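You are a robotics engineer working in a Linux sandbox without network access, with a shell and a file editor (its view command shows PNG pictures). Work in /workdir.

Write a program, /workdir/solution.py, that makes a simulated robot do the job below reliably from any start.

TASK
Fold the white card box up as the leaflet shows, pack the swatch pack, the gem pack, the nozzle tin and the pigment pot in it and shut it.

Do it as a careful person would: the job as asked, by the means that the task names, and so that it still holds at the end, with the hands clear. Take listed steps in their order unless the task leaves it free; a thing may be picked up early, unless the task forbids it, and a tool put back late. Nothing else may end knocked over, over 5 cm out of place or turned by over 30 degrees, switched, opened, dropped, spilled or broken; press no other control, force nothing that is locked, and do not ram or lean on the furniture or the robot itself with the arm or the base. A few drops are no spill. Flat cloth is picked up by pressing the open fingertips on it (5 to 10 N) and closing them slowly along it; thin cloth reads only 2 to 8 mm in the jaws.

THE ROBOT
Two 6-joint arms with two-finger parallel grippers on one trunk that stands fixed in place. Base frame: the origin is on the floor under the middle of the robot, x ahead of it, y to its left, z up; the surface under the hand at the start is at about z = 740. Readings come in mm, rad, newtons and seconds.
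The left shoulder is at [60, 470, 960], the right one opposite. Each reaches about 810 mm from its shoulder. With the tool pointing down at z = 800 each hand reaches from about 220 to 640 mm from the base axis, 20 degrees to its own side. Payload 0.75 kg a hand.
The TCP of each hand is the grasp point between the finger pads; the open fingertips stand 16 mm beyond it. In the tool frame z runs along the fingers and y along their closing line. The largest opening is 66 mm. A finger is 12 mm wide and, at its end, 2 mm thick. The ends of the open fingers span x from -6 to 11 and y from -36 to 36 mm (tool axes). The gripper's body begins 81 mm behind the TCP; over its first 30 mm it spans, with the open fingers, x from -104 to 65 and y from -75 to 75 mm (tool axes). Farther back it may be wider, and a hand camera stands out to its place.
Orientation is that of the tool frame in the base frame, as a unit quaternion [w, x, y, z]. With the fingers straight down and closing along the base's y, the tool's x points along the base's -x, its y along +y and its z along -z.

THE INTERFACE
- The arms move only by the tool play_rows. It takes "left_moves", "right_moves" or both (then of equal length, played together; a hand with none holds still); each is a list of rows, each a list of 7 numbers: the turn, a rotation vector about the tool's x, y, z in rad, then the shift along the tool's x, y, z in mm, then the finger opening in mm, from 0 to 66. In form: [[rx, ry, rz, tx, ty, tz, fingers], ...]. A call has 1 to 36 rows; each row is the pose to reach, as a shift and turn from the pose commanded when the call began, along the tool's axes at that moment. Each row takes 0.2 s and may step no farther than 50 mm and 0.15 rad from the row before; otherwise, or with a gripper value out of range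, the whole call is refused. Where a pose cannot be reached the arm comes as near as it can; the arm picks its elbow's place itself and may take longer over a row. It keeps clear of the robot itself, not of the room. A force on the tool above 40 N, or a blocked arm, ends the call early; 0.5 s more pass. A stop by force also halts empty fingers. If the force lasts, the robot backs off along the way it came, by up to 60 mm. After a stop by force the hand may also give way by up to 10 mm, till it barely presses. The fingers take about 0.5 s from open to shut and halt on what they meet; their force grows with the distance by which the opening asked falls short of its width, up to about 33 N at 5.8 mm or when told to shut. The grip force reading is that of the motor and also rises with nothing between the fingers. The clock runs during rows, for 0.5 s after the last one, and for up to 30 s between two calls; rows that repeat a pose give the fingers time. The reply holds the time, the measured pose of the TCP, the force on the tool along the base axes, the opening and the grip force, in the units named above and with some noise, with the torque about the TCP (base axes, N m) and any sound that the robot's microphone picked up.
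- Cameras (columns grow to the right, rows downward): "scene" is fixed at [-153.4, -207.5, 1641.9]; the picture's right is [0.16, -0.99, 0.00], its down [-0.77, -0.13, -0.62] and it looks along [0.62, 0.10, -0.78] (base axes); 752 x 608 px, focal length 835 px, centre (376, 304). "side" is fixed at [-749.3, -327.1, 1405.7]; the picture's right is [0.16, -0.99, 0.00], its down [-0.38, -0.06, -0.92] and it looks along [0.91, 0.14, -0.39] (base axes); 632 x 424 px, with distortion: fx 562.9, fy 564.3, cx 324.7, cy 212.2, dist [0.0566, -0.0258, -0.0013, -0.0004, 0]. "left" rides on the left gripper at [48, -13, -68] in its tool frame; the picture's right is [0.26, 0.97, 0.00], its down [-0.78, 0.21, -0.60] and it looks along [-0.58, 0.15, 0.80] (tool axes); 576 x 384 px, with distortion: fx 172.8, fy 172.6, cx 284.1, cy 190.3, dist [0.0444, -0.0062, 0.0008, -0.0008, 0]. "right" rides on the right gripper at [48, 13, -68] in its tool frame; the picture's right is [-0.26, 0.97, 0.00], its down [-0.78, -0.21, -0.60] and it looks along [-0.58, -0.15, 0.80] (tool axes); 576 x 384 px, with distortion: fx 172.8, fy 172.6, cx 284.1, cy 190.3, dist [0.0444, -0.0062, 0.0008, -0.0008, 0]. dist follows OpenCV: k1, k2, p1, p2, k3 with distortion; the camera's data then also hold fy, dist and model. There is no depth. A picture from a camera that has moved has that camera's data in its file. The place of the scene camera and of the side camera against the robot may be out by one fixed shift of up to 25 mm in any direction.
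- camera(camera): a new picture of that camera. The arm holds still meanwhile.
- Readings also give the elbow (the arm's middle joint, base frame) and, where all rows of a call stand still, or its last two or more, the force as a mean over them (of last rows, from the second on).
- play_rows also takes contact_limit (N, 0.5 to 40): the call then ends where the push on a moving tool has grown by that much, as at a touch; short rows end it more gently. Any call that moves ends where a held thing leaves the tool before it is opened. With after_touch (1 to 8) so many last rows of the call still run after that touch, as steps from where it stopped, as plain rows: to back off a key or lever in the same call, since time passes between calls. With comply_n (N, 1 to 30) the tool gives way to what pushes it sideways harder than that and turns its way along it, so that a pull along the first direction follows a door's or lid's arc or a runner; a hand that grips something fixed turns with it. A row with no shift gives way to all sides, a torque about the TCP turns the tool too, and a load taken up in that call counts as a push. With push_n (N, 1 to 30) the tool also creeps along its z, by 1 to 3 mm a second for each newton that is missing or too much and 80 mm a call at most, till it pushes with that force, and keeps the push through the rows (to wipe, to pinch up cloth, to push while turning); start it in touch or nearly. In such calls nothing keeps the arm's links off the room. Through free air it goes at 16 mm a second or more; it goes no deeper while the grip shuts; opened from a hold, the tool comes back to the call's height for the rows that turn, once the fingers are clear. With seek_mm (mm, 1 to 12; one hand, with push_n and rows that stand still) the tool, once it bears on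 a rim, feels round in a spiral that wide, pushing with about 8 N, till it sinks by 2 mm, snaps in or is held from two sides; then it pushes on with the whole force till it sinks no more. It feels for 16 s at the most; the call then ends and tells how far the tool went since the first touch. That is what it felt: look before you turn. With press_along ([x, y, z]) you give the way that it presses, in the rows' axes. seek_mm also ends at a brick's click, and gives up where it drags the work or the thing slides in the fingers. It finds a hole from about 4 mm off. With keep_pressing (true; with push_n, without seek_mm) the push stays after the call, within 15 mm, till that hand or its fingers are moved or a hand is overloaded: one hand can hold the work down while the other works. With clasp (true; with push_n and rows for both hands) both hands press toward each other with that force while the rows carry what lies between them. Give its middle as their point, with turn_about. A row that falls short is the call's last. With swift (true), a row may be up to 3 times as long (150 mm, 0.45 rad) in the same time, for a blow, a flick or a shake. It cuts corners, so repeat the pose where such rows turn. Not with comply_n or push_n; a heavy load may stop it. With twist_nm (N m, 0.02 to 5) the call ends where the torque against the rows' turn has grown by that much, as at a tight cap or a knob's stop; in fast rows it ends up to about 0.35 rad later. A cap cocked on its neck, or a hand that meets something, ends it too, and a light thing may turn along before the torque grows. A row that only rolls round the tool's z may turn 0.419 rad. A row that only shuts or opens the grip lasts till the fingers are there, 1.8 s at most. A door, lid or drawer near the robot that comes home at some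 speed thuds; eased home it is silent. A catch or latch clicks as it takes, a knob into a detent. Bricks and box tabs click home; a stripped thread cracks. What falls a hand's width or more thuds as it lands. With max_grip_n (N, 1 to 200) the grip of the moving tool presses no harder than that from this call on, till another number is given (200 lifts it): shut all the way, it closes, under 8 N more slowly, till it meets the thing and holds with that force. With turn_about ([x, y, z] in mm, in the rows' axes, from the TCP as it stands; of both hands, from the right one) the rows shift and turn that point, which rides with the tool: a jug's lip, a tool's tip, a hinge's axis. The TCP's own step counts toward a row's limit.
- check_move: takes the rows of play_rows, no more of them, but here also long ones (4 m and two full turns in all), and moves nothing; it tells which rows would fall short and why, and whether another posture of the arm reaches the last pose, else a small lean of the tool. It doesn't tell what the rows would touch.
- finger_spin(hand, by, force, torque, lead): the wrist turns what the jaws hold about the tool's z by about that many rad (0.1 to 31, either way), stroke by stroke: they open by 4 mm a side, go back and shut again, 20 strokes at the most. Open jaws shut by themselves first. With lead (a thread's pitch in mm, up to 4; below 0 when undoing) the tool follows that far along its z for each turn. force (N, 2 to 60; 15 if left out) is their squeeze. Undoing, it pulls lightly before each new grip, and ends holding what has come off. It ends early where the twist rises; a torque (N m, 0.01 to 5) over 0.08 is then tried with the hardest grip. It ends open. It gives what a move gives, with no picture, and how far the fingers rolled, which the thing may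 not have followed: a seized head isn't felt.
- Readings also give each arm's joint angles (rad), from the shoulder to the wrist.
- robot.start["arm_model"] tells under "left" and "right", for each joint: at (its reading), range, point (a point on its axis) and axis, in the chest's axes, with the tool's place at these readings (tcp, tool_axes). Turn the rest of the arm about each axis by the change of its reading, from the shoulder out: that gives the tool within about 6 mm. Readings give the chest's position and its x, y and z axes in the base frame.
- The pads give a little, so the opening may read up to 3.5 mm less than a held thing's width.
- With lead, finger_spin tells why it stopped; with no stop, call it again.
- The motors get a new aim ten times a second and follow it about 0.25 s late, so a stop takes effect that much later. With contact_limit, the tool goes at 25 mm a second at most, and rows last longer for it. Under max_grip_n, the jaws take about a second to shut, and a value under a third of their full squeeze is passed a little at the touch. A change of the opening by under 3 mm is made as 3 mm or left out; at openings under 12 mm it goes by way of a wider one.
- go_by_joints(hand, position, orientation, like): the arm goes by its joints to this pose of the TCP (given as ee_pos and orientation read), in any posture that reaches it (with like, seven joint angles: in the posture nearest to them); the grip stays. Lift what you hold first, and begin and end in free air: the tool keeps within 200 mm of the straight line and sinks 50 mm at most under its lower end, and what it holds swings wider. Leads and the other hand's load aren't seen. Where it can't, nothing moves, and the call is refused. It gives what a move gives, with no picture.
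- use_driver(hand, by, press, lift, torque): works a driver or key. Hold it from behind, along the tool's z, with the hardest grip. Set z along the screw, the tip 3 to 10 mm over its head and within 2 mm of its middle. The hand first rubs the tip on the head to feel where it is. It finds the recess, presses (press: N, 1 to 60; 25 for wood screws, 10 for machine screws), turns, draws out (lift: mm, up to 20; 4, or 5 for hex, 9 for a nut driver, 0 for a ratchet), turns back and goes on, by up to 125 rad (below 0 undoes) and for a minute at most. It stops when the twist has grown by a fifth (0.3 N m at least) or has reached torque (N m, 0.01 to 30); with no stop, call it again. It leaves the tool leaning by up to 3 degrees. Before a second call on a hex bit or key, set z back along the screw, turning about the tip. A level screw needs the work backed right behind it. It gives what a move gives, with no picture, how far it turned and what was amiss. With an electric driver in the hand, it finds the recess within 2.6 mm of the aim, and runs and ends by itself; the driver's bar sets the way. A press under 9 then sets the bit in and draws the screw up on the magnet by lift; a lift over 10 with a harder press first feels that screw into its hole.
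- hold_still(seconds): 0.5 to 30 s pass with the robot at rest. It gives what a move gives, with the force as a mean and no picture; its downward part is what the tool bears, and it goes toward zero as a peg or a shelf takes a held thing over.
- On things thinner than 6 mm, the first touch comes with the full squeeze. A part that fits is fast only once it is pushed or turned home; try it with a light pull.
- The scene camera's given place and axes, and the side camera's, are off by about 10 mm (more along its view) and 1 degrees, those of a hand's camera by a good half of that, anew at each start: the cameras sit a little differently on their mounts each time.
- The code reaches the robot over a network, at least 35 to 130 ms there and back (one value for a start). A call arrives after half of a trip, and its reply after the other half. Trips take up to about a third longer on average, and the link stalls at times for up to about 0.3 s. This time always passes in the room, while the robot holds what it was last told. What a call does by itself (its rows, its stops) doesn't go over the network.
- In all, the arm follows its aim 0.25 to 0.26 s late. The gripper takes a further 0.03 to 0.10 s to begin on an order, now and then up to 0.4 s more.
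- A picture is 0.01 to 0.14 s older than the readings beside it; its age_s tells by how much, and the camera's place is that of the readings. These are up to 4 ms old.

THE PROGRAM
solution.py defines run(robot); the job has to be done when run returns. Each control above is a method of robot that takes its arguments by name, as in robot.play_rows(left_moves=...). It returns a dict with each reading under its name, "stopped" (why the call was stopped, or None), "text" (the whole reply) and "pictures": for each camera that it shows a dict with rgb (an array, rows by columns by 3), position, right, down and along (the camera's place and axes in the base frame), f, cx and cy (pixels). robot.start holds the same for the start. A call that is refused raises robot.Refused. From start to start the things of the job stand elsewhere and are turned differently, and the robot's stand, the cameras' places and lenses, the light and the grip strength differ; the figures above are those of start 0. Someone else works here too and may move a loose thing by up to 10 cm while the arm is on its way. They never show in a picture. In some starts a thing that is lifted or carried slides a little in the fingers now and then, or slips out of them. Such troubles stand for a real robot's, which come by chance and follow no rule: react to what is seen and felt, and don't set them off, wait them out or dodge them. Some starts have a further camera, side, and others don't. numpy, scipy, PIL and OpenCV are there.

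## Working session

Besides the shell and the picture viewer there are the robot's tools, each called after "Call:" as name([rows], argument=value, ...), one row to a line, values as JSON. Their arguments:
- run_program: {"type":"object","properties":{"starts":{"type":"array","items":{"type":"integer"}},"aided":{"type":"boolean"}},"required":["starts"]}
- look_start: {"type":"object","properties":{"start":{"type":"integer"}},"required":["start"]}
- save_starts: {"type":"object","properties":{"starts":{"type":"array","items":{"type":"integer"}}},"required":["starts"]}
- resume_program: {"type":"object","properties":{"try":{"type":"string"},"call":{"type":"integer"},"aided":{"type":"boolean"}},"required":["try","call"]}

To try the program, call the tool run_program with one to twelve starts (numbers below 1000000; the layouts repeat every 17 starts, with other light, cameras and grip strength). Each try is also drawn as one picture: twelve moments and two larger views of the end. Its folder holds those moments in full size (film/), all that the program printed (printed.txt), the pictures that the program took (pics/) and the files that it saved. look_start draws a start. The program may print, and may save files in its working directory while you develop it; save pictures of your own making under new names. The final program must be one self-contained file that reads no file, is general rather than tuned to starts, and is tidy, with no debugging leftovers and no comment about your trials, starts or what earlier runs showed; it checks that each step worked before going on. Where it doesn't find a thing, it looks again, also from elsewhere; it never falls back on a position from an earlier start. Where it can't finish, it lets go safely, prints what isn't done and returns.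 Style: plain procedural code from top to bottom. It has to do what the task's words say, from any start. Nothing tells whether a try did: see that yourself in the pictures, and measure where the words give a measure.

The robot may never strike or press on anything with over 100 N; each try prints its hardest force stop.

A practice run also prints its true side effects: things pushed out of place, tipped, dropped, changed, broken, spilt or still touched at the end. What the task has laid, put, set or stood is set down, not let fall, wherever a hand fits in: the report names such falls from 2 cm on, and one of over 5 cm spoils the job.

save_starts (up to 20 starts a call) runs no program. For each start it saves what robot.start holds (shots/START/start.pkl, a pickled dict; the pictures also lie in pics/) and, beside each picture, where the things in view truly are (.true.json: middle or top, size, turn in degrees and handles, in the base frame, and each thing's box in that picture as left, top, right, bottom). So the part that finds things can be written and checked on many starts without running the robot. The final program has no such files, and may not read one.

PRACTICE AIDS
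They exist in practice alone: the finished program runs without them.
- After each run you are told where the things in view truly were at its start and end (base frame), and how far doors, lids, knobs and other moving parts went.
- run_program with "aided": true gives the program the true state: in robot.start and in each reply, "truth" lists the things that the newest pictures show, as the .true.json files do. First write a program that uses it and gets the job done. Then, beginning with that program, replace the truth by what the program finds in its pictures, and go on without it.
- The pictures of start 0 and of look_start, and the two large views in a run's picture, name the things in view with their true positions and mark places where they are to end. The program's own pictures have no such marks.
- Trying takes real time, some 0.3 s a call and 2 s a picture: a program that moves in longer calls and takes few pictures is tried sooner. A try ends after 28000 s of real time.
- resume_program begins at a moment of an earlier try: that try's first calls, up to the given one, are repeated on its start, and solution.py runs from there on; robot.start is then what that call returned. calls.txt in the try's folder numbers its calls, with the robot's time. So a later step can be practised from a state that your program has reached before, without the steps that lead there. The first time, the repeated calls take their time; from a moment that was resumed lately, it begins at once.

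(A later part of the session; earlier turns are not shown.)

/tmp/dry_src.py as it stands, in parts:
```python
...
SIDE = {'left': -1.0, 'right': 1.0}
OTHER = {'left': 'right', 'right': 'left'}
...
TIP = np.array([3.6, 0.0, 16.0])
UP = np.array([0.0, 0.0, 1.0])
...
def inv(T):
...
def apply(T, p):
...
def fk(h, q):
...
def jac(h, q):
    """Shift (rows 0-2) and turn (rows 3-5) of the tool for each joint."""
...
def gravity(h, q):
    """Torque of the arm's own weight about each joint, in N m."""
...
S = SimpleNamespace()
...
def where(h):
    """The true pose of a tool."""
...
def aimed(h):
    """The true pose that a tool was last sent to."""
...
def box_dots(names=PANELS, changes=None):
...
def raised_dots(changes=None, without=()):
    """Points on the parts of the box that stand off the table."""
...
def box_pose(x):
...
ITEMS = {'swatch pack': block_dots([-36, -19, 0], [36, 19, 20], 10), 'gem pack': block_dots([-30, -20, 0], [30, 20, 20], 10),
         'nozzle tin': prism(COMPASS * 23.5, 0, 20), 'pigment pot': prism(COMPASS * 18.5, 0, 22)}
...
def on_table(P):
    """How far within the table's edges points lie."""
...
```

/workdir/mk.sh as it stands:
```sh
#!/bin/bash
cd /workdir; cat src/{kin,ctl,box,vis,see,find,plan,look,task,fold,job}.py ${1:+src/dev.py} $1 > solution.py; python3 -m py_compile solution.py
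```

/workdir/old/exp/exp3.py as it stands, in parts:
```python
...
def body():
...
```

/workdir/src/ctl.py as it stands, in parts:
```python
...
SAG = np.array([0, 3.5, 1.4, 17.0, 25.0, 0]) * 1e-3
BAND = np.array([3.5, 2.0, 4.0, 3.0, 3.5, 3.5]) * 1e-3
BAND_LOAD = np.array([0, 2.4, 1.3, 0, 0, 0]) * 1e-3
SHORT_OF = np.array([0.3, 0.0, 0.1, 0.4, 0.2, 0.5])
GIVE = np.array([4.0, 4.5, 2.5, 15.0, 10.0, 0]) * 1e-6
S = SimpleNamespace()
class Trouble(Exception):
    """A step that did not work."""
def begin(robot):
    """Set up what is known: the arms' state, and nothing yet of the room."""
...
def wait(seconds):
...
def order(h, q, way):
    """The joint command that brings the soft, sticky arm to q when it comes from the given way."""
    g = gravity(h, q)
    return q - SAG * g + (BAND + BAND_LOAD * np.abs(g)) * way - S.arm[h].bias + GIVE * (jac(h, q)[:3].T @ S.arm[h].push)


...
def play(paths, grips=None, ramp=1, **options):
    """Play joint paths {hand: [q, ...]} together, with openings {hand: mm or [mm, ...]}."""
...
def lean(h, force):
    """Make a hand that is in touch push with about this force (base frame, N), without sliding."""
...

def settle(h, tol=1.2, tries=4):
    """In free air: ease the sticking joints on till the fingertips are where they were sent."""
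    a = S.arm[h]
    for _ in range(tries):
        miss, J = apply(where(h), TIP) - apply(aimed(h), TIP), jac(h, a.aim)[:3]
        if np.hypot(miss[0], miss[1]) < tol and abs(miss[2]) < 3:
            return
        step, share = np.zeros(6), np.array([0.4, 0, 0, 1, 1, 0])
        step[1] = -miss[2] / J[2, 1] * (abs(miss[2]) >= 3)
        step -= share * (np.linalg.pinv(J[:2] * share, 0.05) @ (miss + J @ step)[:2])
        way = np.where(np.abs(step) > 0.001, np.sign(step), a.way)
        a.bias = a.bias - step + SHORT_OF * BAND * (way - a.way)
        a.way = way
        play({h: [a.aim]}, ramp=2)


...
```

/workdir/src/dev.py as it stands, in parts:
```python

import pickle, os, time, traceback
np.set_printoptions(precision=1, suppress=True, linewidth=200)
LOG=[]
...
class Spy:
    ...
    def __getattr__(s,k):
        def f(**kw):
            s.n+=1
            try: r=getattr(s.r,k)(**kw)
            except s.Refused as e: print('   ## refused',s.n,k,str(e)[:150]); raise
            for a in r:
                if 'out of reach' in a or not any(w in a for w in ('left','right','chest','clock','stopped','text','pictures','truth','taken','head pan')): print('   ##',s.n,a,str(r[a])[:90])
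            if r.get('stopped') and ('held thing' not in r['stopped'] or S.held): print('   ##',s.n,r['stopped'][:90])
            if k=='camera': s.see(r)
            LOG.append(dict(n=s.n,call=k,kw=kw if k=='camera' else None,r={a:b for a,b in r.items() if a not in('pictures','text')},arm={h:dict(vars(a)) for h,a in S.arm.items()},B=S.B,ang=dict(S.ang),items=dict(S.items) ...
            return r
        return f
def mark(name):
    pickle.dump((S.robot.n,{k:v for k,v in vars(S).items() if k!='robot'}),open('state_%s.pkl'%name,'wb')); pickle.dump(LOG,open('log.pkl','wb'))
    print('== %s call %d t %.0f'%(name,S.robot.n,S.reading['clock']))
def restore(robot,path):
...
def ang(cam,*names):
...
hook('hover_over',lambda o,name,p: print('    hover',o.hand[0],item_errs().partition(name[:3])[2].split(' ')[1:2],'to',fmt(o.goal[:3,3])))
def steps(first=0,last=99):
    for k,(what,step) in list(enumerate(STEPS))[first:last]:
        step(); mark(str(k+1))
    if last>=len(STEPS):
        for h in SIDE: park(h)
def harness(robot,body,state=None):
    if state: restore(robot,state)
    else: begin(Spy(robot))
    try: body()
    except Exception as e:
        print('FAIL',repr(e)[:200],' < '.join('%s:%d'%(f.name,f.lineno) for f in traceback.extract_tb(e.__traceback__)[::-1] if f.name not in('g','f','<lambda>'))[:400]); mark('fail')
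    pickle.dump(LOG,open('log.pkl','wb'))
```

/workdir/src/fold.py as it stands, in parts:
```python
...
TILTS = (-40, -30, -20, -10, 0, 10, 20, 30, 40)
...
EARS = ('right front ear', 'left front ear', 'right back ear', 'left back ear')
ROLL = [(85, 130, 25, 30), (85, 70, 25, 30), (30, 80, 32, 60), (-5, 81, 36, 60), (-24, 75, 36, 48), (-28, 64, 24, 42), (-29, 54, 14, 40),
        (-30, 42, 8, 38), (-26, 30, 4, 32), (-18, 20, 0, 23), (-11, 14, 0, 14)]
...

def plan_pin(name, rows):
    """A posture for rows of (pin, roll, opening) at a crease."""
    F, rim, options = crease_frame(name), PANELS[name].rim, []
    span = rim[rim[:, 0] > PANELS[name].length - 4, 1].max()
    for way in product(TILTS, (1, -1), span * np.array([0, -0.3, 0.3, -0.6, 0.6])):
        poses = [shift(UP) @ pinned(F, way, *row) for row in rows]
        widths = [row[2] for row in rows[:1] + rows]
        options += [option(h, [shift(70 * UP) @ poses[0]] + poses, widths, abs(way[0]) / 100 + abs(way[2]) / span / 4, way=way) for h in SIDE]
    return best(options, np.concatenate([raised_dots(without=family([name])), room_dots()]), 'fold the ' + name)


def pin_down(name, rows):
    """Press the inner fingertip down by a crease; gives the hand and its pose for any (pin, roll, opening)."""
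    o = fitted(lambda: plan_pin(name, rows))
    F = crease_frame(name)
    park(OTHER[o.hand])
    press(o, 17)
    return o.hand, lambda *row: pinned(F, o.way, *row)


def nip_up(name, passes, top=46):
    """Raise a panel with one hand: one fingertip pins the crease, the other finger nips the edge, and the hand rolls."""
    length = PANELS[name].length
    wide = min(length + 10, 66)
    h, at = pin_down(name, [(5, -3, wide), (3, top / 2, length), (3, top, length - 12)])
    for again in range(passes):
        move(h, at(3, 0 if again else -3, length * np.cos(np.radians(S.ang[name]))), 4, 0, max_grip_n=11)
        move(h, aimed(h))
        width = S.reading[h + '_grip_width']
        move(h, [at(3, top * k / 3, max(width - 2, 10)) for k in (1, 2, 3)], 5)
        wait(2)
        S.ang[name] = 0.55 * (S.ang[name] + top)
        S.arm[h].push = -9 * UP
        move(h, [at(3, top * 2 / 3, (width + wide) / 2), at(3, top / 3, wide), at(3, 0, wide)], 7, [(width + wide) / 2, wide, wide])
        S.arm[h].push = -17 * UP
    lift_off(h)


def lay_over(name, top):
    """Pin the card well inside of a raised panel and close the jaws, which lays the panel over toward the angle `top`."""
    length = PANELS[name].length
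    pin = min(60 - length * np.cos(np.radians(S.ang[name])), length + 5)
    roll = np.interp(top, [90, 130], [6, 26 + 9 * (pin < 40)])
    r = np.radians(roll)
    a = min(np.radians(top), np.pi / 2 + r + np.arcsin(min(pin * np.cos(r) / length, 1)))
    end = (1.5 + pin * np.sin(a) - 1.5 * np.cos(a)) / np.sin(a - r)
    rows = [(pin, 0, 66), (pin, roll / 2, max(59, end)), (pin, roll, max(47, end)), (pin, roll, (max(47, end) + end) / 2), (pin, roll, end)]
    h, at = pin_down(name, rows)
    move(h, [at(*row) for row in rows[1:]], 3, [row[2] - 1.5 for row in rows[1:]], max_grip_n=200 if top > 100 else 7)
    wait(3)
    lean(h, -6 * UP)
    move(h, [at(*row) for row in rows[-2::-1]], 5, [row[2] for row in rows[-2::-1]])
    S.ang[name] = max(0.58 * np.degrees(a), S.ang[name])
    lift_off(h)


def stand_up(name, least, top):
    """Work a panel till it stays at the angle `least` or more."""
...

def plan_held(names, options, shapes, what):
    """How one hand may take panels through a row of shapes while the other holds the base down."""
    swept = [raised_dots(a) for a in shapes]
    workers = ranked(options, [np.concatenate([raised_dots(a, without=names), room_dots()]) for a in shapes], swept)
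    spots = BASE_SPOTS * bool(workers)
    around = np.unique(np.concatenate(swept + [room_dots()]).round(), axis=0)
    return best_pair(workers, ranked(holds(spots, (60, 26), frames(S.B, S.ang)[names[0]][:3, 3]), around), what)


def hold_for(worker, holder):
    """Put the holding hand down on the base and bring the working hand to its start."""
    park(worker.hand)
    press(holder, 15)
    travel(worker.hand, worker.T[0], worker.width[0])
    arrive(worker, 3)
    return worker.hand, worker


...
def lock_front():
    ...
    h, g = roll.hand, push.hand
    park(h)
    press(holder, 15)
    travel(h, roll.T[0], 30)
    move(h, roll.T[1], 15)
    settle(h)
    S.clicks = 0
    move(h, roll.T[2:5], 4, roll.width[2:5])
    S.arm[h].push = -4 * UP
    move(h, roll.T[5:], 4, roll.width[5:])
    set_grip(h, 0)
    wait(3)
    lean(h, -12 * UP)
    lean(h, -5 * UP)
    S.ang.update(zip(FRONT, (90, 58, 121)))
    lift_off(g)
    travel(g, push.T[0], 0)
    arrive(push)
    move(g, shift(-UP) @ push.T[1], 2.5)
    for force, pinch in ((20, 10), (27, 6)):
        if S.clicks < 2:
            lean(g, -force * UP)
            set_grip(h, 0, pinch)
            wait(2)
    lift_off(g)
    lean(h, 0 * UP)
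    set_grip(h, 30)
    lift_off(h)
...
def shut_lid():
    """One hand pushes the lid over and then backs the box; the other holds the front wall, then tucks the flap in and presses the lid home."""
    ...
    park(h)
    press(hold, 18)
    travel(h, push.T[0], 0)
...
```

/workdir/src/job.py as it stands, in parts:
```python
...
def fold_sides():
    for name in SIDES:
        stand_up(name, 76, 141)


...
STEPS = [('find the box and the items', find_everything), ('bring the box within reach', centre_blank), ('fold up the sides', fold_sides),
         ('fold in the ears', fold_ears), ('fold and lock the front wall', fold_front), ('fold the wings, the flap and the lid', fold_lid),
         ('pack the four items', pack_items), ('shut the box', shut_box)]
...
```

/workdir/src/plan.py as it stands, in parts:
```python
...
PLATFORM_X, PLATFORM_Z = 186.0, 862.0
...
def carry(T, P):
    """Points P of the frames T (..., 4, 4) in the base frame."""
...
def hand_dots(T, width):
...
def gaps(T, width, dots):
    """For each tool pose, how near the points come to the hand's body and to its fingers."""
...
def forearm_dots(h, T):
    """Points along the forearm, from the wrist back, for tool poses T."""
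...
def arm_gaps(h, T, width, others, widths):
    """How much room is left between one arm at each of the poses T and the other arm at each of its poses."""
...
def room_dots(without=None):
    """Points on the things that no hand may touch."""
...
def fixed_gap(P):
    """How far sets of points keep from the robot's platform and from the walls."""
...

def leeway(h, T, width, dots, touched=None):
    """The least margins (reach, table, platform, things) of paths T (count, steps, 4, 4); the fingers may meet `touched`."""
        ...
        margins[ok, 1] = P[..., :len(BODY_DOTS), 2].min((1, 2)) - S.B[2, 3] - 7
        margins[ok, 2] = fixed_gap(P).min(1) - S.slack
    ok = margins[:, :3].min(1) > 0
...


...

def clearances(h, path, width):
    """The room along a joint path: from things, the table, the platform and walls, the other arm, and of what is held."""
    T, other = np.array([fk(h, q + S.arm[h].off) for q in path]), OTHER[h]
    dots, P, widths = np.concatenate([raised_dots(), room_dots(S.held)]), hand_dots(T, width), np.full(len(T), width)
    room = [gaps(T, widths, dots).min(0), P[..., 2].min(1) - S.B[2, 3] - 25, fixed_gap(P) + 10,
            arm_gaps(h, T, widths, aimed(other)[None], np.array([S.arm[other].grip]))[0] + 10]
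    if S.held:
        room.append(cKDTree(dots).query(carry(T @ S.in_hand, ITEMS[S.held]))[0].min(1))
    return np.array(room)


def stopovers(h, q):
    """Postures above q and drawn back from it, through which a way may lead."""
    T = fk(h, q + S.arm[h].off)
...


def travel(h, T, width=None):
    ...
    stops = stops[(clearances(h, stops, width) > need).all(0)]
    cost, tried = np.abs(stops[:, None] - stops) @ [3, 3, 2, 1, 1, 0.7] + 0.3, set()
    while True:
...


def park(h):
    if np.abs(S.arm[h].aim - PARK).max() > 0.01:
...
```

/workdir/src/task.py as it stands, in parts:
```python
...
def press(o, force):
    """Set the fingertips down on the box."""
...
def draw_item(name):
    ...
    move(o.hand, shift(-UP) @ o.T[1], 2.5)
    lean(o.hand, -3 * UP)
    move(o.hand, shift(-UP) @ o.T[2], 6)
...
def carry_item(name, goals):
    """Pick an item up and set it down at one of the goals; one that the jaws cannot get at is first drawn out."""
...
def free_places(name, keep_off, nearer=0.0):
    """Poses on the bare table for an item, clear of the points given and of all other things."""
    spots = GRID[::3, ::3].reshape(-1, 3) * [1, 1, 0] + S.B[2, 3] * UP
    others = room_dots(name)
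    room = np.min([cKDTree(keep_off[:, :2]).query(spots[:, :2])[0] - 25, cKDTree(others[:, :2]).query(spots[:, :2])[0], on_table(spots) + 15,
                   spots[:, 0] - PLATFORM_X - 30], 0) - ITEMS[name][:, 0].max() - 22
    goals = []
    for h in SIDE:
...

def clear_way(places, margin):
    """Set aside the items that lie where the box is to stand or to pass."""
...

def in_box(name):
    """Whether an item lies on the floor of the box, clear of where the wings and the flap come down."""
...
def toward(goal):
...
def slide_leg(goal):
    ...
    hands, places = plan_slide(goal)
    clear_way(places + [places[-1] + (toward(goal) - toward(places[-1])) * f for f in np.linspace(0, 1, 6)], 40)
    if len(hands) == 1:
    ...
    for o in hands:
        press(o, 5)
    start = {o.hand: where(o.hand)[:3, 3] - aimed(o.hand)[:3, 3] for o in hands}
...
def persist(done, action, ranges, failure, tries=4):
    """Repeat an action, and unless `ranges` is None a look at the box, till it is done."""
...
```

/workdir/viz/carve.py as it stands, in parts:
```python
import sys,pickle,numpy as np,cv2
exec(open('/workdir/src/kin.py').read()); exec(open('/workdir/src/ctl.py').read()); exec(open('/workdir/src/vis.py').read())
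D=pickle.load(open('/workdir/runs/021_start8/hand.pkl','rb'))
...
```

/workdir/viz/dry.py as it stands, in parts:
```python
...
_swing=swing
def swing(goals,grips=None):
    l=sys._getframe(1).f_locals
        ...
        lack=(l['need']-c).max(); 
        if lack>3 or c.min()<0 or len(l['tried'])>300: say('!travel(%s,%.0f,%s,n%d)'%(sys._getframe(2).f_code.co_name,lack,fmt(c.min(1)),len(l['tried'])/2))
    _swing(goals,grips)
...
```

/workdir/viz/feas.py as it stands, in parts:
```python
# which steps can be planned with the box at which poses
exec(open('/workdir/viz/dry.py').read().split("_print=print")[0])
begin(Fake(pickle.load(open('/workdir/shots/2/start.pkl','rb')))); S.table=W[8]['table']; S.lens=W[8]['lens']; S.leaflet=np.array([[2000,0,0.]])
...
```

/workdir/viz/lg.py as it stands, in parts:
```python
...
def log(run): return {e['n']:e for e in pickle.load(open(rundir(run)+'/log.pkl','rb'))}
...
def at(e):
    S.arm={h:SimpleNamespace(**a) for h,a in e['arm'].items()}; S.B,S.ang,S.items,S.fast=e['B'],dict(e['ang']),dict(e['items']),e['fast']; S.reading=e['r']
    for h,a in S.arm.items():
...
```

```bash
cd /workdir && sed -i "s/S.reading=e\['r'\]$/S.reading={**{h+'_grip_width':S.arm[h].grip for h in SIDE},**e['r']}/" viz/lg.py && python3 viz/t.py 053_start8 053_start18
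```

```text
71 l slide_leg at 100,-2,5 true-believed -0.1,1.1,0.7 sd 0.3,0.3,0.2 agree 93/134 | 3dof 0.6,0.4,0.0 share 0.62 q 0.8,0.7,1.2,0.1,1.1,2.6
84 l slide_leg at 105,-4,3 true-believed 0.7,-0.3,-0.5 sd 1.1,0.6,0.9 agree 51/58 | 3dof 0.1,-0.1,-0.0 share 0.78 q 0.9,0.7,1.4,-0.2,1.1,1.4
91 r slide_leg at -218,-32,7 true-believed 0.7,1.2,-0.1 sd 0.2,0.2,0.1 agree 138/140 | 3dof 1.0,0.9,0.0 share 0.92 q 0.6,0.6,1.5,-0.2,0.9,1.1
130 l pin_down at 39,114,3 true-believed -1.6,-0.3,2.8 sd 0.7,0.2,1.0 agree 96/119 | 3dof 0.0,0.2,-0.0 share 0.76 q 1.1,0.5,1.7,0.0,0.8,2.7
156 l pin_down at 41,82,6 true-believed -0.1,-0.3,1.0 sd 1.7,0.3,1.8 agree 74/81 | 3dof 0.5,-0.4,-0.0 share 0.83 q 1.0,0.6,1.6,0.1,0.9,2.6
173 l pin_down at 39,-115,6 true-believed 2.3,-0.8,1.3 sd 1.5,0.3,1.2 agree 156/161 | 3dof 0.2,-1.1,0.0 share 0.92 q 0.6,1.1,0.6,0.3,1.3,-0.9
203 l pin_down at 39,-112,5 true-believed 3.8,0.4,1.8 sd 1.3,0.2,0.8 agree 156/161 | 3dof 0.4,-0.0,0.0 share 0.92 q 0.6,1.0,0.8,0.3,1.2,-0.9
233 l pin_down at 39,-112,4 true-believed 2.5,0.2,1.5 sd 1.1,0.1,0.6 agree 159/180 | 3dof 3.0,-0.0,0.0 share 0.82 q 0.7,1.0,0.8,0.1,1.3,-0.7
259 l pin_down at 15,-82,6 true-believed 1.0,0.9,0.8 sd 2.0,0.9,2.3 agree 124/128 | 3dof 2.1,0.5,-0.0 share 0.91 q 0.8,0.9,0.9,0.1,1.2,-0.6
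278 l pin_down at 15,-75,4 true-believed 1.2,0.2,1.8 sd 2.3,0.9,2.4 agree 123/136 | 3dof 2.8,0.3,-0.0 share 0.82 q 0.8,0.9,0.9,0.1,1.2,-0.6
294 l pin_down at 16,-74,5 true-believed 0.3,-0.2,1.4 sd 2.9,1.0,2.7 agree 124/136 | 3dof 3.0,0.2,0.0 share 0.83 q 0.8,0.9,0.9,0.1,1.2,-0.6
309 l pin_down at 17,-74,6 true-believed -0.2,-0.2,0.7 sd 1.8,0.7,1.8 agree 130/140 | 3dof 3.1,0.5,0.0 share 0.85 q 0.8,0.9,1.0,0.1,1.1,-0.5
85 r slide_leg at 18,-35,4 true-believed -0.5,-0.4,-1.0 sd 1.0,0.2,0.4 agree 89/99 | 3dof 0.1,0.1,0.0 share 0.75 q 0.8,0.4,1.8,0.2,0.9,1.6
99 l slide_leg at 107,-4,5 true-believed -0.4,2.4,-0.3 sd 0.2,0.2,0.2 agree 139/160 | 3dof -1.3,1.5,0.0 share 0.84 q 0.9,0.9,0.9,-0.1,1.2,-2.8
104 r slide_leg at -172,-26,8 true-believed 0.6,3.4,0.1 sd 0.9,3.1,2.3 agree 68/127 | 3dof 0.0,5.9,-0.0 share 0.50 q 0.6,0.3,2.2,1.0,0.9,-2.2
137 l slide_leg at 109,-3,4 true-believed 2.1,-0.9,-0.5 sd 0.3,0.3,0.3 agree 83/116 | 3dof 1.9,-0.9,-0.0 share 0.67 q 0.8,0.7,1.3,-0.2,1.1,1.3
142 r slide_leg at -217,-5,5 true-believed 2.8,0.5,0.2 sd 0.3,0.2,0.2 agree 134/134 | 3dof 2.6,0.4,-0.0 share 0.93 q 0.8,0.4,1.9,-0.1,0.9,1.3
157 l slide_leg at 110,-4,5 true-believed -1.0,1.5,-0.5 sd 0.5,0.4,0.4 agree 66/108 | 3dof -1.4,1.5,0.0 share 0.57 q 0.8,0.7,1.3,-0.2,1.1,1.3
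162 r slide_leg at -215,25,4 true-believed 0.0,2.5,-0.6 sd 0.5,0.2,0.6 agree 98/121 | 3dof 0.5,2.8,0.0 share 0.76 q 0.8,0.3,1.9,-0.1,0.8,1.4
196 r pin_down at -39,113,3 true-believed -2.9,1.4,1.6 sd 1.9,0.1,0.5 agree 117/185 | 3dof -1.5,1.4,-0.0 share 0.63 q 1.1,0.6,1.4,0.1,0.9,-0.2
223 r pin_down at -39,86,5 true-believed 0.7,1.0,-0.2 sd 0.8,0.1,0.5 agree 148/149 | 3dof 0.5,1.2,-0.0 share 0.93 q 1.0,0.6,1.4,0.1,0.9,2.8
237 r pin_down at 4,75,4 true-believed 1.2,0.6,0.4 sd 0.3,0.1,0.4 agree 176/179 | 3dof 0.3,0.5,-0.0 share 0.94 q 1.0,0.7,1.3,0.2,0.8,2.7
252 r pin_down at 4,74,3 true-believed 0.8,0.8,0.3 sd 0.3,0.1,0.4 agree 172/174 | 3dof -0.3,0.8,0.0 share 0.94 q 1.0,0.7,1.3,0.2,0.8,2.7
265 r pin_down at 5,74,5 true-believed 1.1,0.6,-0.3 sd 0.3,0.1,0.4 agree 169/176 | 3dof 0.3,0.5,-0.0 share 0.94 q 1.0,0.7,1.3,0.2,0.8,2.7
279 r pin_down at -39,-113,4 true-believed -3.2,-0.3,1.0 sd 1.5,0.1,0.5 agree 124/139 | 3dof -2.2,-0.5,-0.0 share 0.90 q 0.6,1.0,0.7,0.4,1.2,-0.8
303 r pin_down at -39,-113,5 true-believed -1.1,0.1,0.3 sd 2.4,0.1,1.1 agree 101/107 | 3dof -2.0,-0.1,0.0 share 0.87 q 0.6,1.0,0.7,0.4,1.2,-0.8
322 r pin_down at -17,-76,6 true-believed -1.3,-0.0,-0.1 sd 3.0,0.3,1.5 agree 84/86 | 3dof -1.8,0.0,-0.0 share 0.88 q 0.7,0.9,0.9,0.3,1.1,-0.7
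337 r pin_down at -17,-76,6 true-believed -0.9,0.1,-0.1 sd 3.1,0.3,1.5 agree 81/85 | 3dof -1.5,0.2,0.0 share 0.85 q 0.7,0.9,1.0,0.3,1.0,-0.7
352 r pin_down at -38,-75,5 true-believed -0.3,-0.6,-0.2 sd 3.1,0.2,1.5 agree 87/92 | 3dof -0.9,-0.5,-0.0 share 0.88 q 0.8,0.9,0.9,0.2,1.2,-0.6
365 r pin_down at 5,-73,6 true-believed -1.1,0.2,-0.1 sd 2.7,0.2,1.5 agree 79/83 | 3dof -1.4,0.2,0.0 share 0.87 q 0.8,0.9,0.9,0.3,1.0,-0.7
379 r pin_down at 5,-72,7 true-believed -1.0,0.2,0.1 sd 2.7,0.3,1.4 agree 78/83 | 3dof -1.2,0.1,-0.0 share 0.86 q 0.8,0.9,0.9,0.3,1.0,-0.7
```

```bash
cd /workdir && cat > viz/t.py <<'EOF'
exec(open('/workdir/viz/lg.py').read())
for run in sys.argv[1:]:
  L=log(run)
  for n,e in L.items():
    if 'lean' in e['by'] and 'nip_up' in e['by']:
        for m in range(n-1,n+4):
            at(L[m]); h=[h for h in SIDE if e['arm'][h]['push'].any()][0]; T=inv(S.B)@where(h); A=inv(S.B)@aimed(h); w=S.reading[h+'_grip_width']
            def tips(T): 
                P=apply(T,[TIP+[5*np.clip(8*(-UP@T[:3,0]),-1,1),s*w/2,0] for s in (1,-1)]); return P[np.argsort(np.abs(P[:,1]))]
            P=tips(T); Q=tips(A)
            print(m,h[0],'pin %.1f z%.1f outer %.1f z%.1f | dz %.1f aimed %.1f'%(abs(P[0,1])-86.5,P[0,2],abs(P[1,1])-140,P[1,2],P[1,2]-P[0,2],Q[1,2]-Q[0,2]),'w%.1f f%.0f'%(w,S.reading[h+'_finger_force']),'Fz %.0f'%S.reading[h+'_wrist_force'][2],'tilt %.0f'%np.degrees(np.arccos(-T[2,2])),'x.z %.2f'%T[2,0])
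        print()
EOF
python3 viz/t.py 053_start8 053_start18
```

```text
132 l pin -3.4 z3.3 outer 6.0 z0.1 | dz -3.2 aimed -3.3 w63.0 f0 Fz 6 tilt 10 x.z 0.17
133 l pin -3.1 z3.0 outer 6.1 z0.1 | dz -3.0 aimed -3.3 w62.8 f0 Fz 22 tilt 10 x.z 0.17
134 l pin 1.2 z2.5 outer 1.9 z0.2 | dz -2.3 aimed -2.8 w54.2 f9 Fz 23 tilt 10 x.z 0.17
135 l pin 1.1 z2.5 outer 1.7 z0.2 | dz -2.3 aimed -2.8 w54.2 f9 Fz 23 tilt 10 x.z 0.17
136 l pin 2.7 z4.0 outer -16.2 z40.1 | dz 36.1 aimed 36.0 w50.0 f10 Fz 22 tilt 47 x.z 0.12

179 l pin -3.1 z4.7 outer 9.3 z1.9 | dz -2.8 aimed -3.5 w66.0 f0 Fz 2 tilt 20 x.z -0.35
180 l pin -2.3 z2.6 outer 10.0 z-0.1 | dz -2.6 aimed -3.4 w65.8 f0 Fz 20 tilt 21 x.z -0.35
181 l pin -1.3 z2.8 outer 1.6 z0.4 | dz -2.4 aimed -3.0 w56.5 f2 Fz 8 tilt 21 x.z -0.35
182 l pin -0.5 z2.4 outer -1.0 z0.0 | dz -2.4 aimed -2.8 w53.0 f8 Fz 8 tilt 21 x.z -0.35
183 l pin 6.6 z2.4 outer -46.9 z2.4 | dz 0.0 aimed 0.0 w0.0 f8 Fz 10 tilt 47 x.z -0.22

209 l pin -3.9 z7.3 outer 6.1 z4.5 | dz -2.8 aimed -3.3 w63.5 f0 Fz 2 tilt 21 x.z -0.35
210 l pin -4.1 z2.7 outer 5.8 z0.0 | dz -2.7 aimed -3.3 w63.5 f0 Fz 17 tilt 21 x.z -0.35
211 l pin -1.0 z2.9 outer -3.3 z0.4 | dz -2.5 aimed -2.7 w51.2 f6 Fz 7 tilt 20 x.z -0.34
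212 l pin 1.1 z2.8 outer -4.5 z0.5 | dz -2.3 aimed -2.5 w48.0 f8 Fz 7 tilt 20 x.z -0.34
213 l pin 6.0 z3.3 outer -47.5 z3.3 | dz 0.0 aimed 0.0 w0.0 f0 Fz 9 tilt 47 x.z -0.23

235 l pin -6.7 z3.6 outer 3.2 z0.0 | dz -3.5 aimed -3.3 w63.5 f0 Fz 5 tilt 10 x.z -0.17
236 l pin -6.0 z3.1 outer 3.4 z-0.3 | dz -3.4 aimed -3.3 w63.0 f0 Fz 21 tilt 10 x.z -0.17
237 l pin -0.0 z2.8 outer 1.4 z0.2 | dz -2.6 aimed -2.9 w55.0 f4 Fz 10 tilt 11 x.z -0.18
238 l pin 1.6 z2.6 outer -0.4 z0.2 | dz -2.4 aimed -2.7 w51.5 f8 Fz 8 tilt 11 x.z -0.18
239 l pin -0.7 z4.5 outer -20.1 z39.4 | dz 34.9 aimed 35.1 w48.8 f9 Fz 22 tilt 47 x.z -0.12

199 r pin -4.2 z3.5 outer 5.3 z0.1 | dz -3.4 aimed -3.3 w63.1 f1 Fz 8 tilt 11 x.z -0.18
200 r pin -4.3 z3.3 outer 5.0 z-0.1 | dz -3.4 aimed -3.3 w62.9 f0 Fz 22 tilt 11 x.z -0.18
201 r pin -0.2 z2.8 outer -0.9 z-0.1 | dz -2.8 aimed -2.8 w52.8 f9 Fz 22 tilt 11 x.z -0.18
202 r pin -0.3 z2.7 outer -1.1 z-0.1 | dz -2.8 aimed -2.8 w52.8 f10 Fz 23 tilt 11 x.z -0.18
203 r pin 0.6 z4.5 outer -18.0 z40.0 | dz 35.6 aimed 35.8 w49.8 f10 Fz 23 tilt 47 x.z -0.13

281 r pin -3.4 z5.4 outer 9.0 z2.5 | dz -3.0 aimed -3.4 w65.9 f0 Fz 2 tilt 21 x.z -0.35
282 r pin -2.8 z3.2 outer 9.4 z0.4 | dz -2.8 aimed -3.4 w65.7 f0 Fz 20 tilt 21 x.z -0.35
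283 r pin -2.0 z3.2 outer -0.4 z0.8 | dz -2.5 aimed -2.9 w55.2 f9 Fz 10 tilt 20 x.z -0.34
284 r pin -0.7 z3.5 outer -2.7 z1.0 | dz -2.5 aimed -2.7 w51.5 f8 Fz 8 tilt 20 x.z -0.34
285 r pin 5.0 z4.0 outer -45.1 z7.4 | dz 3.4 aimed 3.5 w4.8 f0 Fz 13 tilt 48 x.z -0.22

305 r pin -3.2 z4.0 outer 6.9 z0.8 | dz -3.2 aimed -3.3 w63.7 f0 Fz 4 tilt 20 x.z -0.35
306 r pin -2.2 z3.5 outer 7.7 z0.7 | dz -2.7 aimed -3.3 w63.4 f0 Fz 22 tilt 21 x.z -0.35
307 r pin -2.3 z3.1 outer -11.1 z0.9 | dz -2.2 aimed -2.3 w44.7 f1 Fz 12 tilt 20 x.z -0.34
308 r pin -1.1 z3.1 outer -18.3 z1.1 | dz -2.0 aimed -1.9 w36.4 f3 Fz 11 tilt 20 x.z -0.34
309 r pin -0.6 z3.5 outer -45.2 z12.3 | dz 8.8 aimed 9.0 w12.5 f12 Fz 18 tilt 48 x.z -0.25
```

```bash
cd /workdir && python3 viz/lg.py 053_start8 157 166 left | cut -c1-200; python3 viz/lg.py 053_start8 260 271 left | cut -c1-200;  python3 viz/lg.py 053_start18 323 331 right | cut -c1-200; grep -h "crease left side" runs/0{2,3,4}*/printed.txt | sort | uniq -c
```

```text
157 move<arrive<press<pin_ |l 40,85,13 miss 1.4,1.4,1.1 F -1,-0,2 w63.8/66 f0 
158 settle<arrive<press<pi |l 41,85,10 miss 1.8,1.7,-1.9 F 3,1,2 w63.8/66 f0 
159 settle<arrive<press<pi |l 39,83,10 miss -0.5,-0.7,-1.6 F 0,0,2 w63.8/66 f0 
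160 move<press<pin_down<la |l 38,82,4 miss -0.5,-1.1,0.6 F 4,1,5 w63.8/66 f0 
161 lean<press<pin_down<la |l 38,82,3 miss -0.6,-1.4,0.3 F 9,4,22 w63.5/66 f0 
162 move<lay_over<work |l 38,60,11 miss -1.4,-0.6,1.1 F 8,10,22 w25.0/25 f1 
163 wait<lay_over<work<per |l 37,60,11 miss -1.5,-0.8,1.0 F 8,9,23 w24.5/25 f0 
164 lean<lay_over<work |l 37,60,11 miss -1.5,-0.8,1.2 F 5,7,14 w24.8/25 f0 
165 move<lay_over<work |l 37,78,3 miss -1.8,-5.5,0.5 F -5,-5,1 w66.0/66 f0 
166 move<lift_off<lay_over |l 38,81,8 miss -1.1,-2.1,-0.8 F -3,-2,-4 w66.0/66 f0 
260 move<arrive<press<pin_ |l 15,-80,14 miss -1.8,2.4,2.0 F -1,-1,2 w66.0/66 f0 
261 settle<arrive<press<pi |l 19,-83,10 miss 1.8,-0.9,-1.4 F 1,1,1 w66.0/66 f0 
262 settle<arrive<press<pi |l 19,-82,9 miss 1.5,0.5,-3.0 F 2,1,2 w66.0/66 f0 
263 settle<arrive<press<pi |l 18,-83,9 miss 0.6,0.1,-3.0 F 5,3,2 w66.0/66 f0 
264 settle<arrive<press<pi |l 16,-82,10 miss -0.7,0.3,-1.4 F 0,1,-2 w66.0/66 f0 
265 move<press<pin_down<la |l 15,-83,4 miss -1.8,-0.9,1.6 F 5,3,2 w66.0/66 f0 
266 lean<press<pin_down<la |l 15,-84,4 miss -1.6,-1.0,0.7 F 3,0,20 w66.0/66 f0 
267 move<lay_over<work |l 16,-63,11 miss -0.7,-3.3,0.9 F 0,-2,18 w25.5/25 f0 
268 wait<lay_over<work<per |l 16,-63,11 miss -0.7,-3.0,0.7 F -1,-2,23 w25.0/25 f0 
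269 lean<lay_over<work |l 16,-63,11 miss -0.7,-3.3,1.0 F 2,-1,12 w25.5/25 f0 
270 move<lay_over<work |l 14,-83,4 miss -3.3,-0.9,0.9 F 5,6,6 w66.0/66 f0 
271 move<lift_off<lay_over |l 14,-88,13 miss -3.5,-5.1,4.5 F 0,-0,-3 w65.8/66 f0 
323 move<arrive<press<pin_ |r -18,-77,14 miss -0.3,-1.0,1.2 F 2,-1,1 w63.4/66 f0 
324 move<press<pin_down<la |r -15,-79,6 miss 2.5,-3.0,2.5 F -3,2,0 w63.4/66 f0 
325 lean<press<pin_down<la |r -16,-80,5 miss 1.4,-4.2,1.1 F 3,-3,18 w65.7/66 f0 
326 move<lay_over<work |r -19,-60,13 miss -1.9,-3.1,1.9 F 8,-8,9 w31.9/32 f0 
327 wait<lay_over<work<per |r -19,-60,13 miss -2.2,-2.6,1.9 F 6,-6,10 w31.9/32 f2 
328 lean<lay_over<work |r -19,-59,13 miss -2.0,-2.3,2.3 F 1,-2,2 w32.1/32 f2 
329 move<lay_over<work |r -15,-73,5 miss 1.9,2.7,1.1 F -7,6,9 w65.9/66 f0 
330 move<lift_off<lay_over |r -17,-76,13 miss 0.2,-0.6,3.0 F -0,-1,-3 w65.9/66 f0 
331 move<lift_off<lay_over |r -17,-78,78 miss -0.0,-2.6,3.8 F -1,0,-3 w65.9/66 f0 
      1   crease left side left (-20, 1, 45) [10.6 19.4 99.  44.8]
```

```bash
cd /workdir && python3 - <<'EOF'
p='src/ctl.py'; s=open(p).read()
s=s.replace("SHORT_OF = np.array([0.3, 0.0, 0.1, 0.4, 0.2, 0.5])\n","RUN_UP = np.array([8, 24, 12, 10, 10, 10]) * 1e-3\n")
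s=s.replace("""    g = gravity(h, q)
    return q - SAG * g + (BAND + BAND_LOAD * np.abs(g)) * way - S.arm[h].bias + GIVE * (jac(h, q)[:3].T @ S.arm[h].push)
""","""    g, push = gravity(h, q), jac(h, q)[:3].T @ S.arm[h].push
    return q - SAG * g + (BAND + BAND_LOAD * np.abs(g - push / 1000)) * way - S.arm[h].bias + GIVE * push
""")
old=s[s.index("def settle("):s.index("def swing(")]
new='''def settle(h, tol=1.5, tries=3):
    """In free air: back off a little and come again, allowing for the miss, till the fingertips are where they were sent."""
    a = S.arm[h]
    for _ in range(tries):
        miss = apply(where(h), TIP) - apply(aimed(h), TIP)
        if np.hypot(miss[0], miss[1]) < tol and abs(miss[2]) < 3:
            return
        a.bias = a.bias + a.q - a.aim
        play({h: [a.aim - RUN_UP * np.where(a.way < 0, -1, 1)] * 2 + [a.aim] * 2})


'''
s=s.replace(old,new); open(p,'w').write(s)

p='src/fold.py'; s=open(p).read()
s=s.replace("""def plan_pin(name, rows):""","""def plan_pin(name, rows, tilts):""")
s=s.replace("product(TILTS, (1, -1), span * np.array([0, -0.3, 0.3, -0.6, 0.6]))","product(tilts, (1, -1), span * np.linspace(-0.8, 0.8, 7))")
s=s.replace("abs(way[0]) / 100 + abs(way[2]) / span / 4","abs(way[0]) / 40 + abs(way[2]) / span / 4")
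s=s.replace("def pin_down(name, rows):","def pin_down(name, rows, tilts):").replace("plan_pin(name, rows))","plan_pin(name, rows, tilts))").replace("press(o, 17)","press(o, PIN)")
s=s.replace("ROLL = [(85","PIN = 23\nROLL = [(85",1)
s=s.replace("(3, top, length - 12)])","(3, top, length - 12)], (-12, -6, 0, 6, 12))").replace("h, at = pin_down(name, rows)\n","h, at = pin_down(name, rows, TILTS)\n")
s=s.replace("wide = min(length + 10, 66)","wide = min(length + 12, 66)").replace("[(5, -3, wide),","[(6, -3, wide),")
s=s.replace("S.arm[h].push = -9 * UP","S.arm[h].push = -12 * UP").replace("S.arm[h].push = -17 * UP","S.arm[h].push = -PIN * UP")
s=s.replace("lean(h, -6 * UP)","lean(h, -8 * UP)")
s=s.replace("press(holder, 15)","press(holder, 21)").replace("press(hold, 18)","press(hold, 23)")
s=s.replace("S.arm[h].push = -4 * UP","S.arm[h].push = -6 * UP").replace("lean(h, -12 * UP)","lean(h, -17 * UP)").replace("lean(h, -5 * UP)","lean(h, -7 * UP)").replace("((20, 10), (27, 6))","((24, 10), (29, 6))")
open(p,'w').write(s)

p='src/task.py'; s=open(p).read()
s=s.replace("press(o, 5)","press(o, 8)").replace("lean(o.hand, -3 * UP)","lean(o.hand, -4 * UP)")
s=s.replace("""    others = room_dots(name)
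    room = np.min([cKDTree(keep_off[:, :2]).query(spots[:, :2])[0] - 25, cKDTree(others[:, :2]).query(spots[:, :2])[0], on_table(spots) + 15,
                   spots[:, 0] - PLATFORM_X - 30], 0) - ITEMS[name][:, 0].max() - 22
""","""    room = [cKDTree(P[:, :2]).query(spots[:, :2])[0] - spare for P, spare in ((keep_off, 25), (room_dots(name), 0), (S.leaflet, 30))]
    room = np.min(room + [on_table(spots) + 15, spots[:, 0] - PLATFORM_X - 30], 0) - ITEMS[name][:, 0].max() - 22
""")
old=s[s.index("def clear_way("):s.index("def in_box(")]
new='''def clear_way(places, margin, later=()):
    """Set aside the items that lie where the box is to stand or to pass, if may be also clear of where it is to go later."""
    soon, ever = [np.concatenate([apply(box_pose(x) @ inv(S.B), box_dots()) for x in row]) for row in (places, [*places, *later])]
    tree = cKDTree(soon[:, :2])
    for name in [n for n in ITEMS if n not in S.packed]:
        def goals():
            return free_places(name, ever) + [(T, cost + 2) for T, cost in free_places(name, soon) * bool(later)]
        persist(lambda: tree.query(apply(S.items[name], ITEMS[name])[:, :2])[0].min() > margin,
                lambda: carry_item(name, goals), None, 'the %s lies in the way' % name)


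'''
s=s.replace(old,new)
s=s.replace("clear_way(places + [places[-1] + (toward(goal) - toward(places[-1])) * f for f in np.linspace(0, 1, 6)], 40)",
 "clear_way(places, 30, [places[-1] + (toward(goal) - toward(places[-1])) * f for f in np.linspace(0.2, 1, 5)])")
open(p,'w').write(s)

p='src/plan.py'; s=open(p).read()
s=s.replace("""def leeway(h, T""",'''def leaflet_gap(h, T):
    """How far the forearm keeps from the leaflet at tool poses T."""
    return np.minimum(cKDTree(S.leaflet).query(forearm_dots(h, T), distance_upper_bound=200)[0].min(-1), 200) - 55


def leeway(h, T''')
s=s.replace("margins[ok, 2] = fixed_gap(P).min(1) - S.slack","margins[ok, 2] = np.minimum(fixed_gap(P), leaflet_gap(h, T[ok])).min(1) - S.slack")
old=s[s.index("def clearances("):s.index("def stopovers(")]
new='''def clearances(h, path, width):
    """The room along a joint path: from platform and walls, the leaflet, the other arm, the table, things, and of what is held."""
    T, other = np.array([fk(h, q + S.arm[h].off) for q in path]), OTHER[h]
    dots, P, widths = np.concatenate([raised_dots(), room_dots(S.held)]), hand_dots(T, width), np.full(len(T), width)
    room = [fixed_gap(P) + 10, np.minimum(gaps(T, widths, S.leaflet).min(0) - 25, leaflet_gap(h, T)),
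            arm_gaps(h, T, widths, aimed(other)[None], np.array([S.arm[other].grip]))[0] + 10,
            P[..., 2].min(1) - S.B[2, 3] - 25, gaps(T, widths, dots).min(0)]
    if S.held:
        room.append(cKDTree(dots).query(carry(T @ S.in_hand, ITEMS[S.held]))[0].min(1))
    return np.array(room)


'''
s=s.replace(old,new)
old=s[s.index("    cost, tried = np.abs(stops"):s.index("def park(")]
new='''    cost, lack = np.abs(stops[:, None] - stops) @ [3, 3, 2, 1, 1, 0.7] + 0.3, {}
    while True:
        onward, way = dijkstra(cost, indices=1, return_predecessors=True)[1], [0]
        while way[-1] != 1:
            way.append(onward[way[-1]])
        legs = list(zip(way, way[1:]))
        if all(leg in lack for leg in legs):
            break
        for i, j in [leg for leg in legs if leg not in lack]:
            path = np.linspace(stops[i], stops[j], 3 + int(16 * np.abs(stops[i] - stops[j]).max()))
            lack[i, j] = lack[j, i] = np.maximum(need - clearances(h, path, width), 0).max(1)
            cost[[i, j], [j, i]] += 3 * lack[i, j].sum()
    if max(lack[leg][:3].max() for leg in legs) > 15:
        raise Trouble('no way is free for the %s hand' % h)
    swing({h: stops[way[1:]]}, {h: width})


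'''
s=s.replace(old,new); open(p,'w').write(s)
p='viz/dry.py'; s=open(p).read()
s=s.replace("len(l['tried'])>300","len(l['lack'])>600").replace("len(l['tried'])/2","len(l['lack'])/2"); open(p,'w').write(s)
p='src/job.py'; s=open(p).read()
s=s.replace("stand_up(name, 76, 141)","stand_up(name, 80, 148)"); open(p,'w').write(s)
p='src/dev.py'; s=open(p).read()
s=s.replace("'taken','head pan')","'taken','head pan','stops so far')")
old=s[s.index("def harness("):s.index("    try: body()")]
new='''def harness(robot,body,state=None):
    import glob
    if robot.start['clock']>0:
        key='%.1f %s'%(robot.start['clock'],robot.start['left_ee_pos'])
        state=state or [f[:-4]+'.pkl' for f in sorted(glob.glob('/workdir/runs/*/state_*.key')) if open(f).read()==key][-1]
        restore(robot,state); S.first=int(state.split('_')[-1][0]); print('from',state)
    else: begin(Spy(robot)); S.first=0
'''
s=s.replace(old,new)
s=s.replace("    print('== %s call","    wait(0.5); open('state_%s.key'%name,'w').write('%.1f %s'%(S.reading['clock'],S.reading['left_ee_pos']))\n    print('== %s call")
s=s.replace("""def mark(name):
    pickle.dump((S.robot.n,{k:v for k,v in vars(S).items() if k!='robot'}),open('state_%s.pkl'%name,'wb')); pickle.dump(LOG,open('log.pkl','wb'))
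    wait(0.5); open""","""def mark(name):
    wait(0.5); pickle.dump((S.robot.n,{k:v for k,v in vars(S).items() if k!='robot'}),open('state_%s.pkl'%name,'wb')); pickle.dump(LOG,open('log.pkl','wb'))
    open""")
s=s.replace("def steps(first=0,last=99):\n    for k,(what,step) in list(enumerate(STEPS))[first:last]:","def steps(last=99):\n    for k,(what,step) in list(enumerate(STEPS))[S.first:last]:")
open(p,'w').write(s)
EOF
sed -n 38,80p src/fold.py; (timeout 570 python3 viz/dry.py 8 1 4 2 0 11 > /tmp/d1.txt 2>&1 &  timeout 570 python3 viz/dry.py 10 12 14 6 > /tmp/d2.txt 2>&1; wait); cat /tmp/d1.txt /tmp/d2.txt | uniq | sed 's/|find_ever |centre_bl//' | cut -c1-700
```

```text
def nip_up(name, passes, top=46):
    """Raise a panel with one hand: one fingertip pins the crease, the other finger nips the edge, and the hand rolls."""
    length = PANELS[name].length
    wide = min(length + 12, 66)
    h, at = pin_down(name, [(6, -3, wide), (3, top / 2, length), (3, top, length - 12)], (-12, -6, 0, 6, 12))
    for again in range(passes):
        move(h, at(3, 0 if again else -3, length * np.cos(np.radians(S.ang[name]))), 4, 0, max_grip_n=11)
        move(h, aimed(h))
        width = S.reading[h + '_grip_width']
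        move(h, [at(3, top * k / 3, max(width - 2, 10)) for k in (1, 2, 3)], 5)
        wait(2)
        S.ang[name] = 0.55 * (S.ang[name] + top)
        S.arm[h].push = -12 * UP
        move(h, [at(3, top * 2 / 3, (width + wide) / 2), at(3, top / 3, wide), at(3, 0, wide)], 7, [(width + wide) / 2, wide, wide])
        S.arm[h].push = -PIN * UP
    lift_off(h)


def lay_over(name, top):
    """Pin the card well inside of a raised panel and close the jaws, which lays the panel over toward the angle `top`."""
    length = PANELS[name].length
    pin = min(60 - length * np.cos(np.radians(S.ang[name])), length + 5)
    roll = np.interp(top, [90, 130], [6, 26 + 9 * (pin < 40)])
    r = np.radians(roll)
    a = min(np.radians(top), np.pi / 2 + r + np.arcsin(min(pin * np.cos(r) / length, 1)))
    end = (1.5 + pin * np.sin(a) - 1.5 * np.cos(a)) / np.sin(a - r)
    rows = [(pin, 0, 66), (pin, roll / 2, max(59, end)), (pin, roll, max(47, end)), (pin, roll, (max(47, end) + end) / 2), (pin, roll, end)]
    h, at = pin_down(name, rows, TILTS)
    move(h, [at(*row) for row in rows[1:]], 3, [row[2] - 1.5 for row in rows[1:]], max_grip_n=200 if top > 100 else 7)
    wait(3)
    lean(h, -8 * UP)
    move(h, [at(*row) for row in rows[-2::-1]], 5, [row[2] for row in rows[-2::-1]])
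    S.ang[name] = max(0.58 * np.degrees(a), S.ang[name])
    lift_off(h)


def stand_up(name, least, top):
    """Work a panel till it stays at the angle `least` or more."""
    def work():
        if S.ang[name] < 53:
            nip_up(name, 3 if S.ang[name] < 20 else 2 if S.ang[name] < 38 else 1)
L8 451,-26,92 cpu 25 sim 1453 calls 593:  gem>428,398 slide>402,5,92 |fold_side |fold_ears |fold_fron |fold_lid |pack_item swa>box gem>box noz>box pig>box |shut_box
L1 295,-124,32 cpu 28 sim 1590 calls 647:  swa>548,278 pig>596,350 slide>359,-38,32 slide>402,20,80 |fold_side |fold_ears |fold_fron |fold_lid slide>392,20,86 |pack_item swa>box gem>box noz>428,182 noz>box pig>box |shut_box
L4 304,-179,77 cpu 30 sim 1598 calls 654:  swa>308,-706 noz>572,206 pig>620,278 slide>412,-25,92 |fold_side slide>402,-40,92 |fold_ears |fold_fron |fold_lid |pack_item swa>box draw gem>614,115 draw gem>524,115 gem>500,134 gem>box noz>box pig>box |shut_box
L2 333,-16,96 cpu 23 sim 1444 calls 586:  gem>332,302 slide>392,-10,96 |fold_side |fold_ears |fold_fron |fold_lid |pack_item swa>box gem>box noz>box pig>box |shut_box
L0 376,-154,40 cpu 29 sim 1560 calls 629:  gem>548,278 noz>596,206 slide>402,5,92 |fold_side |fold_ears |fold_fron |fold_lid |pack_item swa>356,-754 swa>box gem>box noz>box pig>box |shut_box
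L11 367,-51,120 cpu 28 sim 1544 calls 627:  swa>380,326 gem>500,326 noz>572,446 slide>402,5,92 |fold_side |fold_ears |fold_fron |fold_lid |pack_item swa>box gem>box noz>box pig>box |shut_box
L10 293,-180,21 cpu 31 sim 1574 calls 644:  swa>572,230 gem>500,158 pig>356,-418 slide>364,-78,21 gem>620,158 slide>393,-37,21 slide>412,-10,86 |fold_side |fold_ears |fold_fron |fold_lid |pack_item swa>box gem>box noz>box pig>box |shut_box
L12 286,-304,28 cpu 33 sim 1621 calls 658:  swa>308,-778 gem>620,-226 noz>524,278 pig>548,206 slide>356,-119,28 slide>383,-44,28 slide>402,5,92 |fold_side |fold_ears |fold_fron |fold_lid |pack_item swa>box gem>box noz>box pig>box |shut_box
L14 342,-120,79 cpu 28 sim 1554 calls 619:  gem>356,-706 noz>548,254 pig>596,326 slide>402,5,86 |fold_side |fold_ears |fold_fron |fold_lid |pack_item swa>box gem>box noz>box pig>box |shut_box
L6 344,-154,113 cpu 25 sim 1503 calls 612:  gem>500,326 pig>380,398 slide>402,5,92 |fold_side |fold_ears |fold_fron |fold_lid |pack_item swa>box gem>box noz>box pig>box |shut_box
```

```bash
cd /workdir && python3 - <<'EOF'
p='src/fold.py'; s=open(p).read()
old=s[s.index("def stand_up("):s.index("def plan_held(")]
new='''def stand_up(name, least, top):
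    """Work a panel till it stays at the angle `least` or more, laying it over a little farther each time."""
    tops = iter(range(top, 360, 5))

    def work():
        if S.ang[name] < 53:
            nip_up(name, 3 if S.ang[name] < 20 else 2 if S.ang[name] < 38 else 1)
        else:
            lay_over(name, next(tops))
    persist(lambda: S.ang[name] >= least, work, {name: (0, 125)}, 'the %s does not stay up' % name, 8)


'''
s=s.replace(old,new); open(p,'w').write(s)
p='src/dev.py'; s=open(p).read()
s=s.replace("import pickle, os, time, traceback\n","""import pickle, os, time, traceback, builtins
def print(*a):
    with open('out.txt','a') as f: builtins.print(*a,file=f)
""")
s=s.replace("""    pickle.dump(LOG,open('log.pkl','wb'))
""","""    pickle.dump(LOG,open('log.pkl','wb')); builtins.print(open('out.txt').read()[-250:])
""") if False else s
s=s.rstrip('\n')+"; builtins.print(open('out.txt').read()[-200:])\n"
open(p,'w').write(s)
EOF
cat > src/expA.py <<'EOF'
def run(robot): harness(robot,steps)
EOF
cat > out.sh <<'EOF'
#!/bin/bash
# compact view of dev logs: out.sh RUNPREFIX [from-step]
for d in /workdir/runs/$1*; do echo "##### $(basename $d)"; python3 - "$d/out.txt" "${2:-0}" <<'PY'
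import sys,re
t=open(sys.argv[1]).read()
if sys.argv[2]!='0' and '== %s '%sys.argv[2] in t: t=t[t.index('== %s '%sys.argv[2]):]
t=re.sub(r'\n    look\[\d+\] n1',' ->',t); t=re.sub(r'\n    look\[\d+\]',' ->',t); t=re.sub(r'\n    hover',' hover',t); t=re.sub(r'    views.*\| res','    res',t); t=re.sub(r' err (-?\d,){2}-?[01] ',' ',t)
print(re.sub(' +',' ',t).replace('\n [',' ['))
PY
done
EOF
chmod +x out.sh; ./mk.sh src/expA.py; tail -3 solution.py
```

```text
        print('FAIL',repr(e)[:200],' < '.join('%s:%d'%(f.name,f.lineno) for f in traceback.extract_tb(e.__traceback__)[::-1] if f.name not in('g','f','<lambda>'))[:400]); mark('fail')
    pickle.dump(LOG,open('log.pkl','wb')); builtins.print(open('out.txt').read()[-200:])
def run(robot): harness(robot,steps)
```

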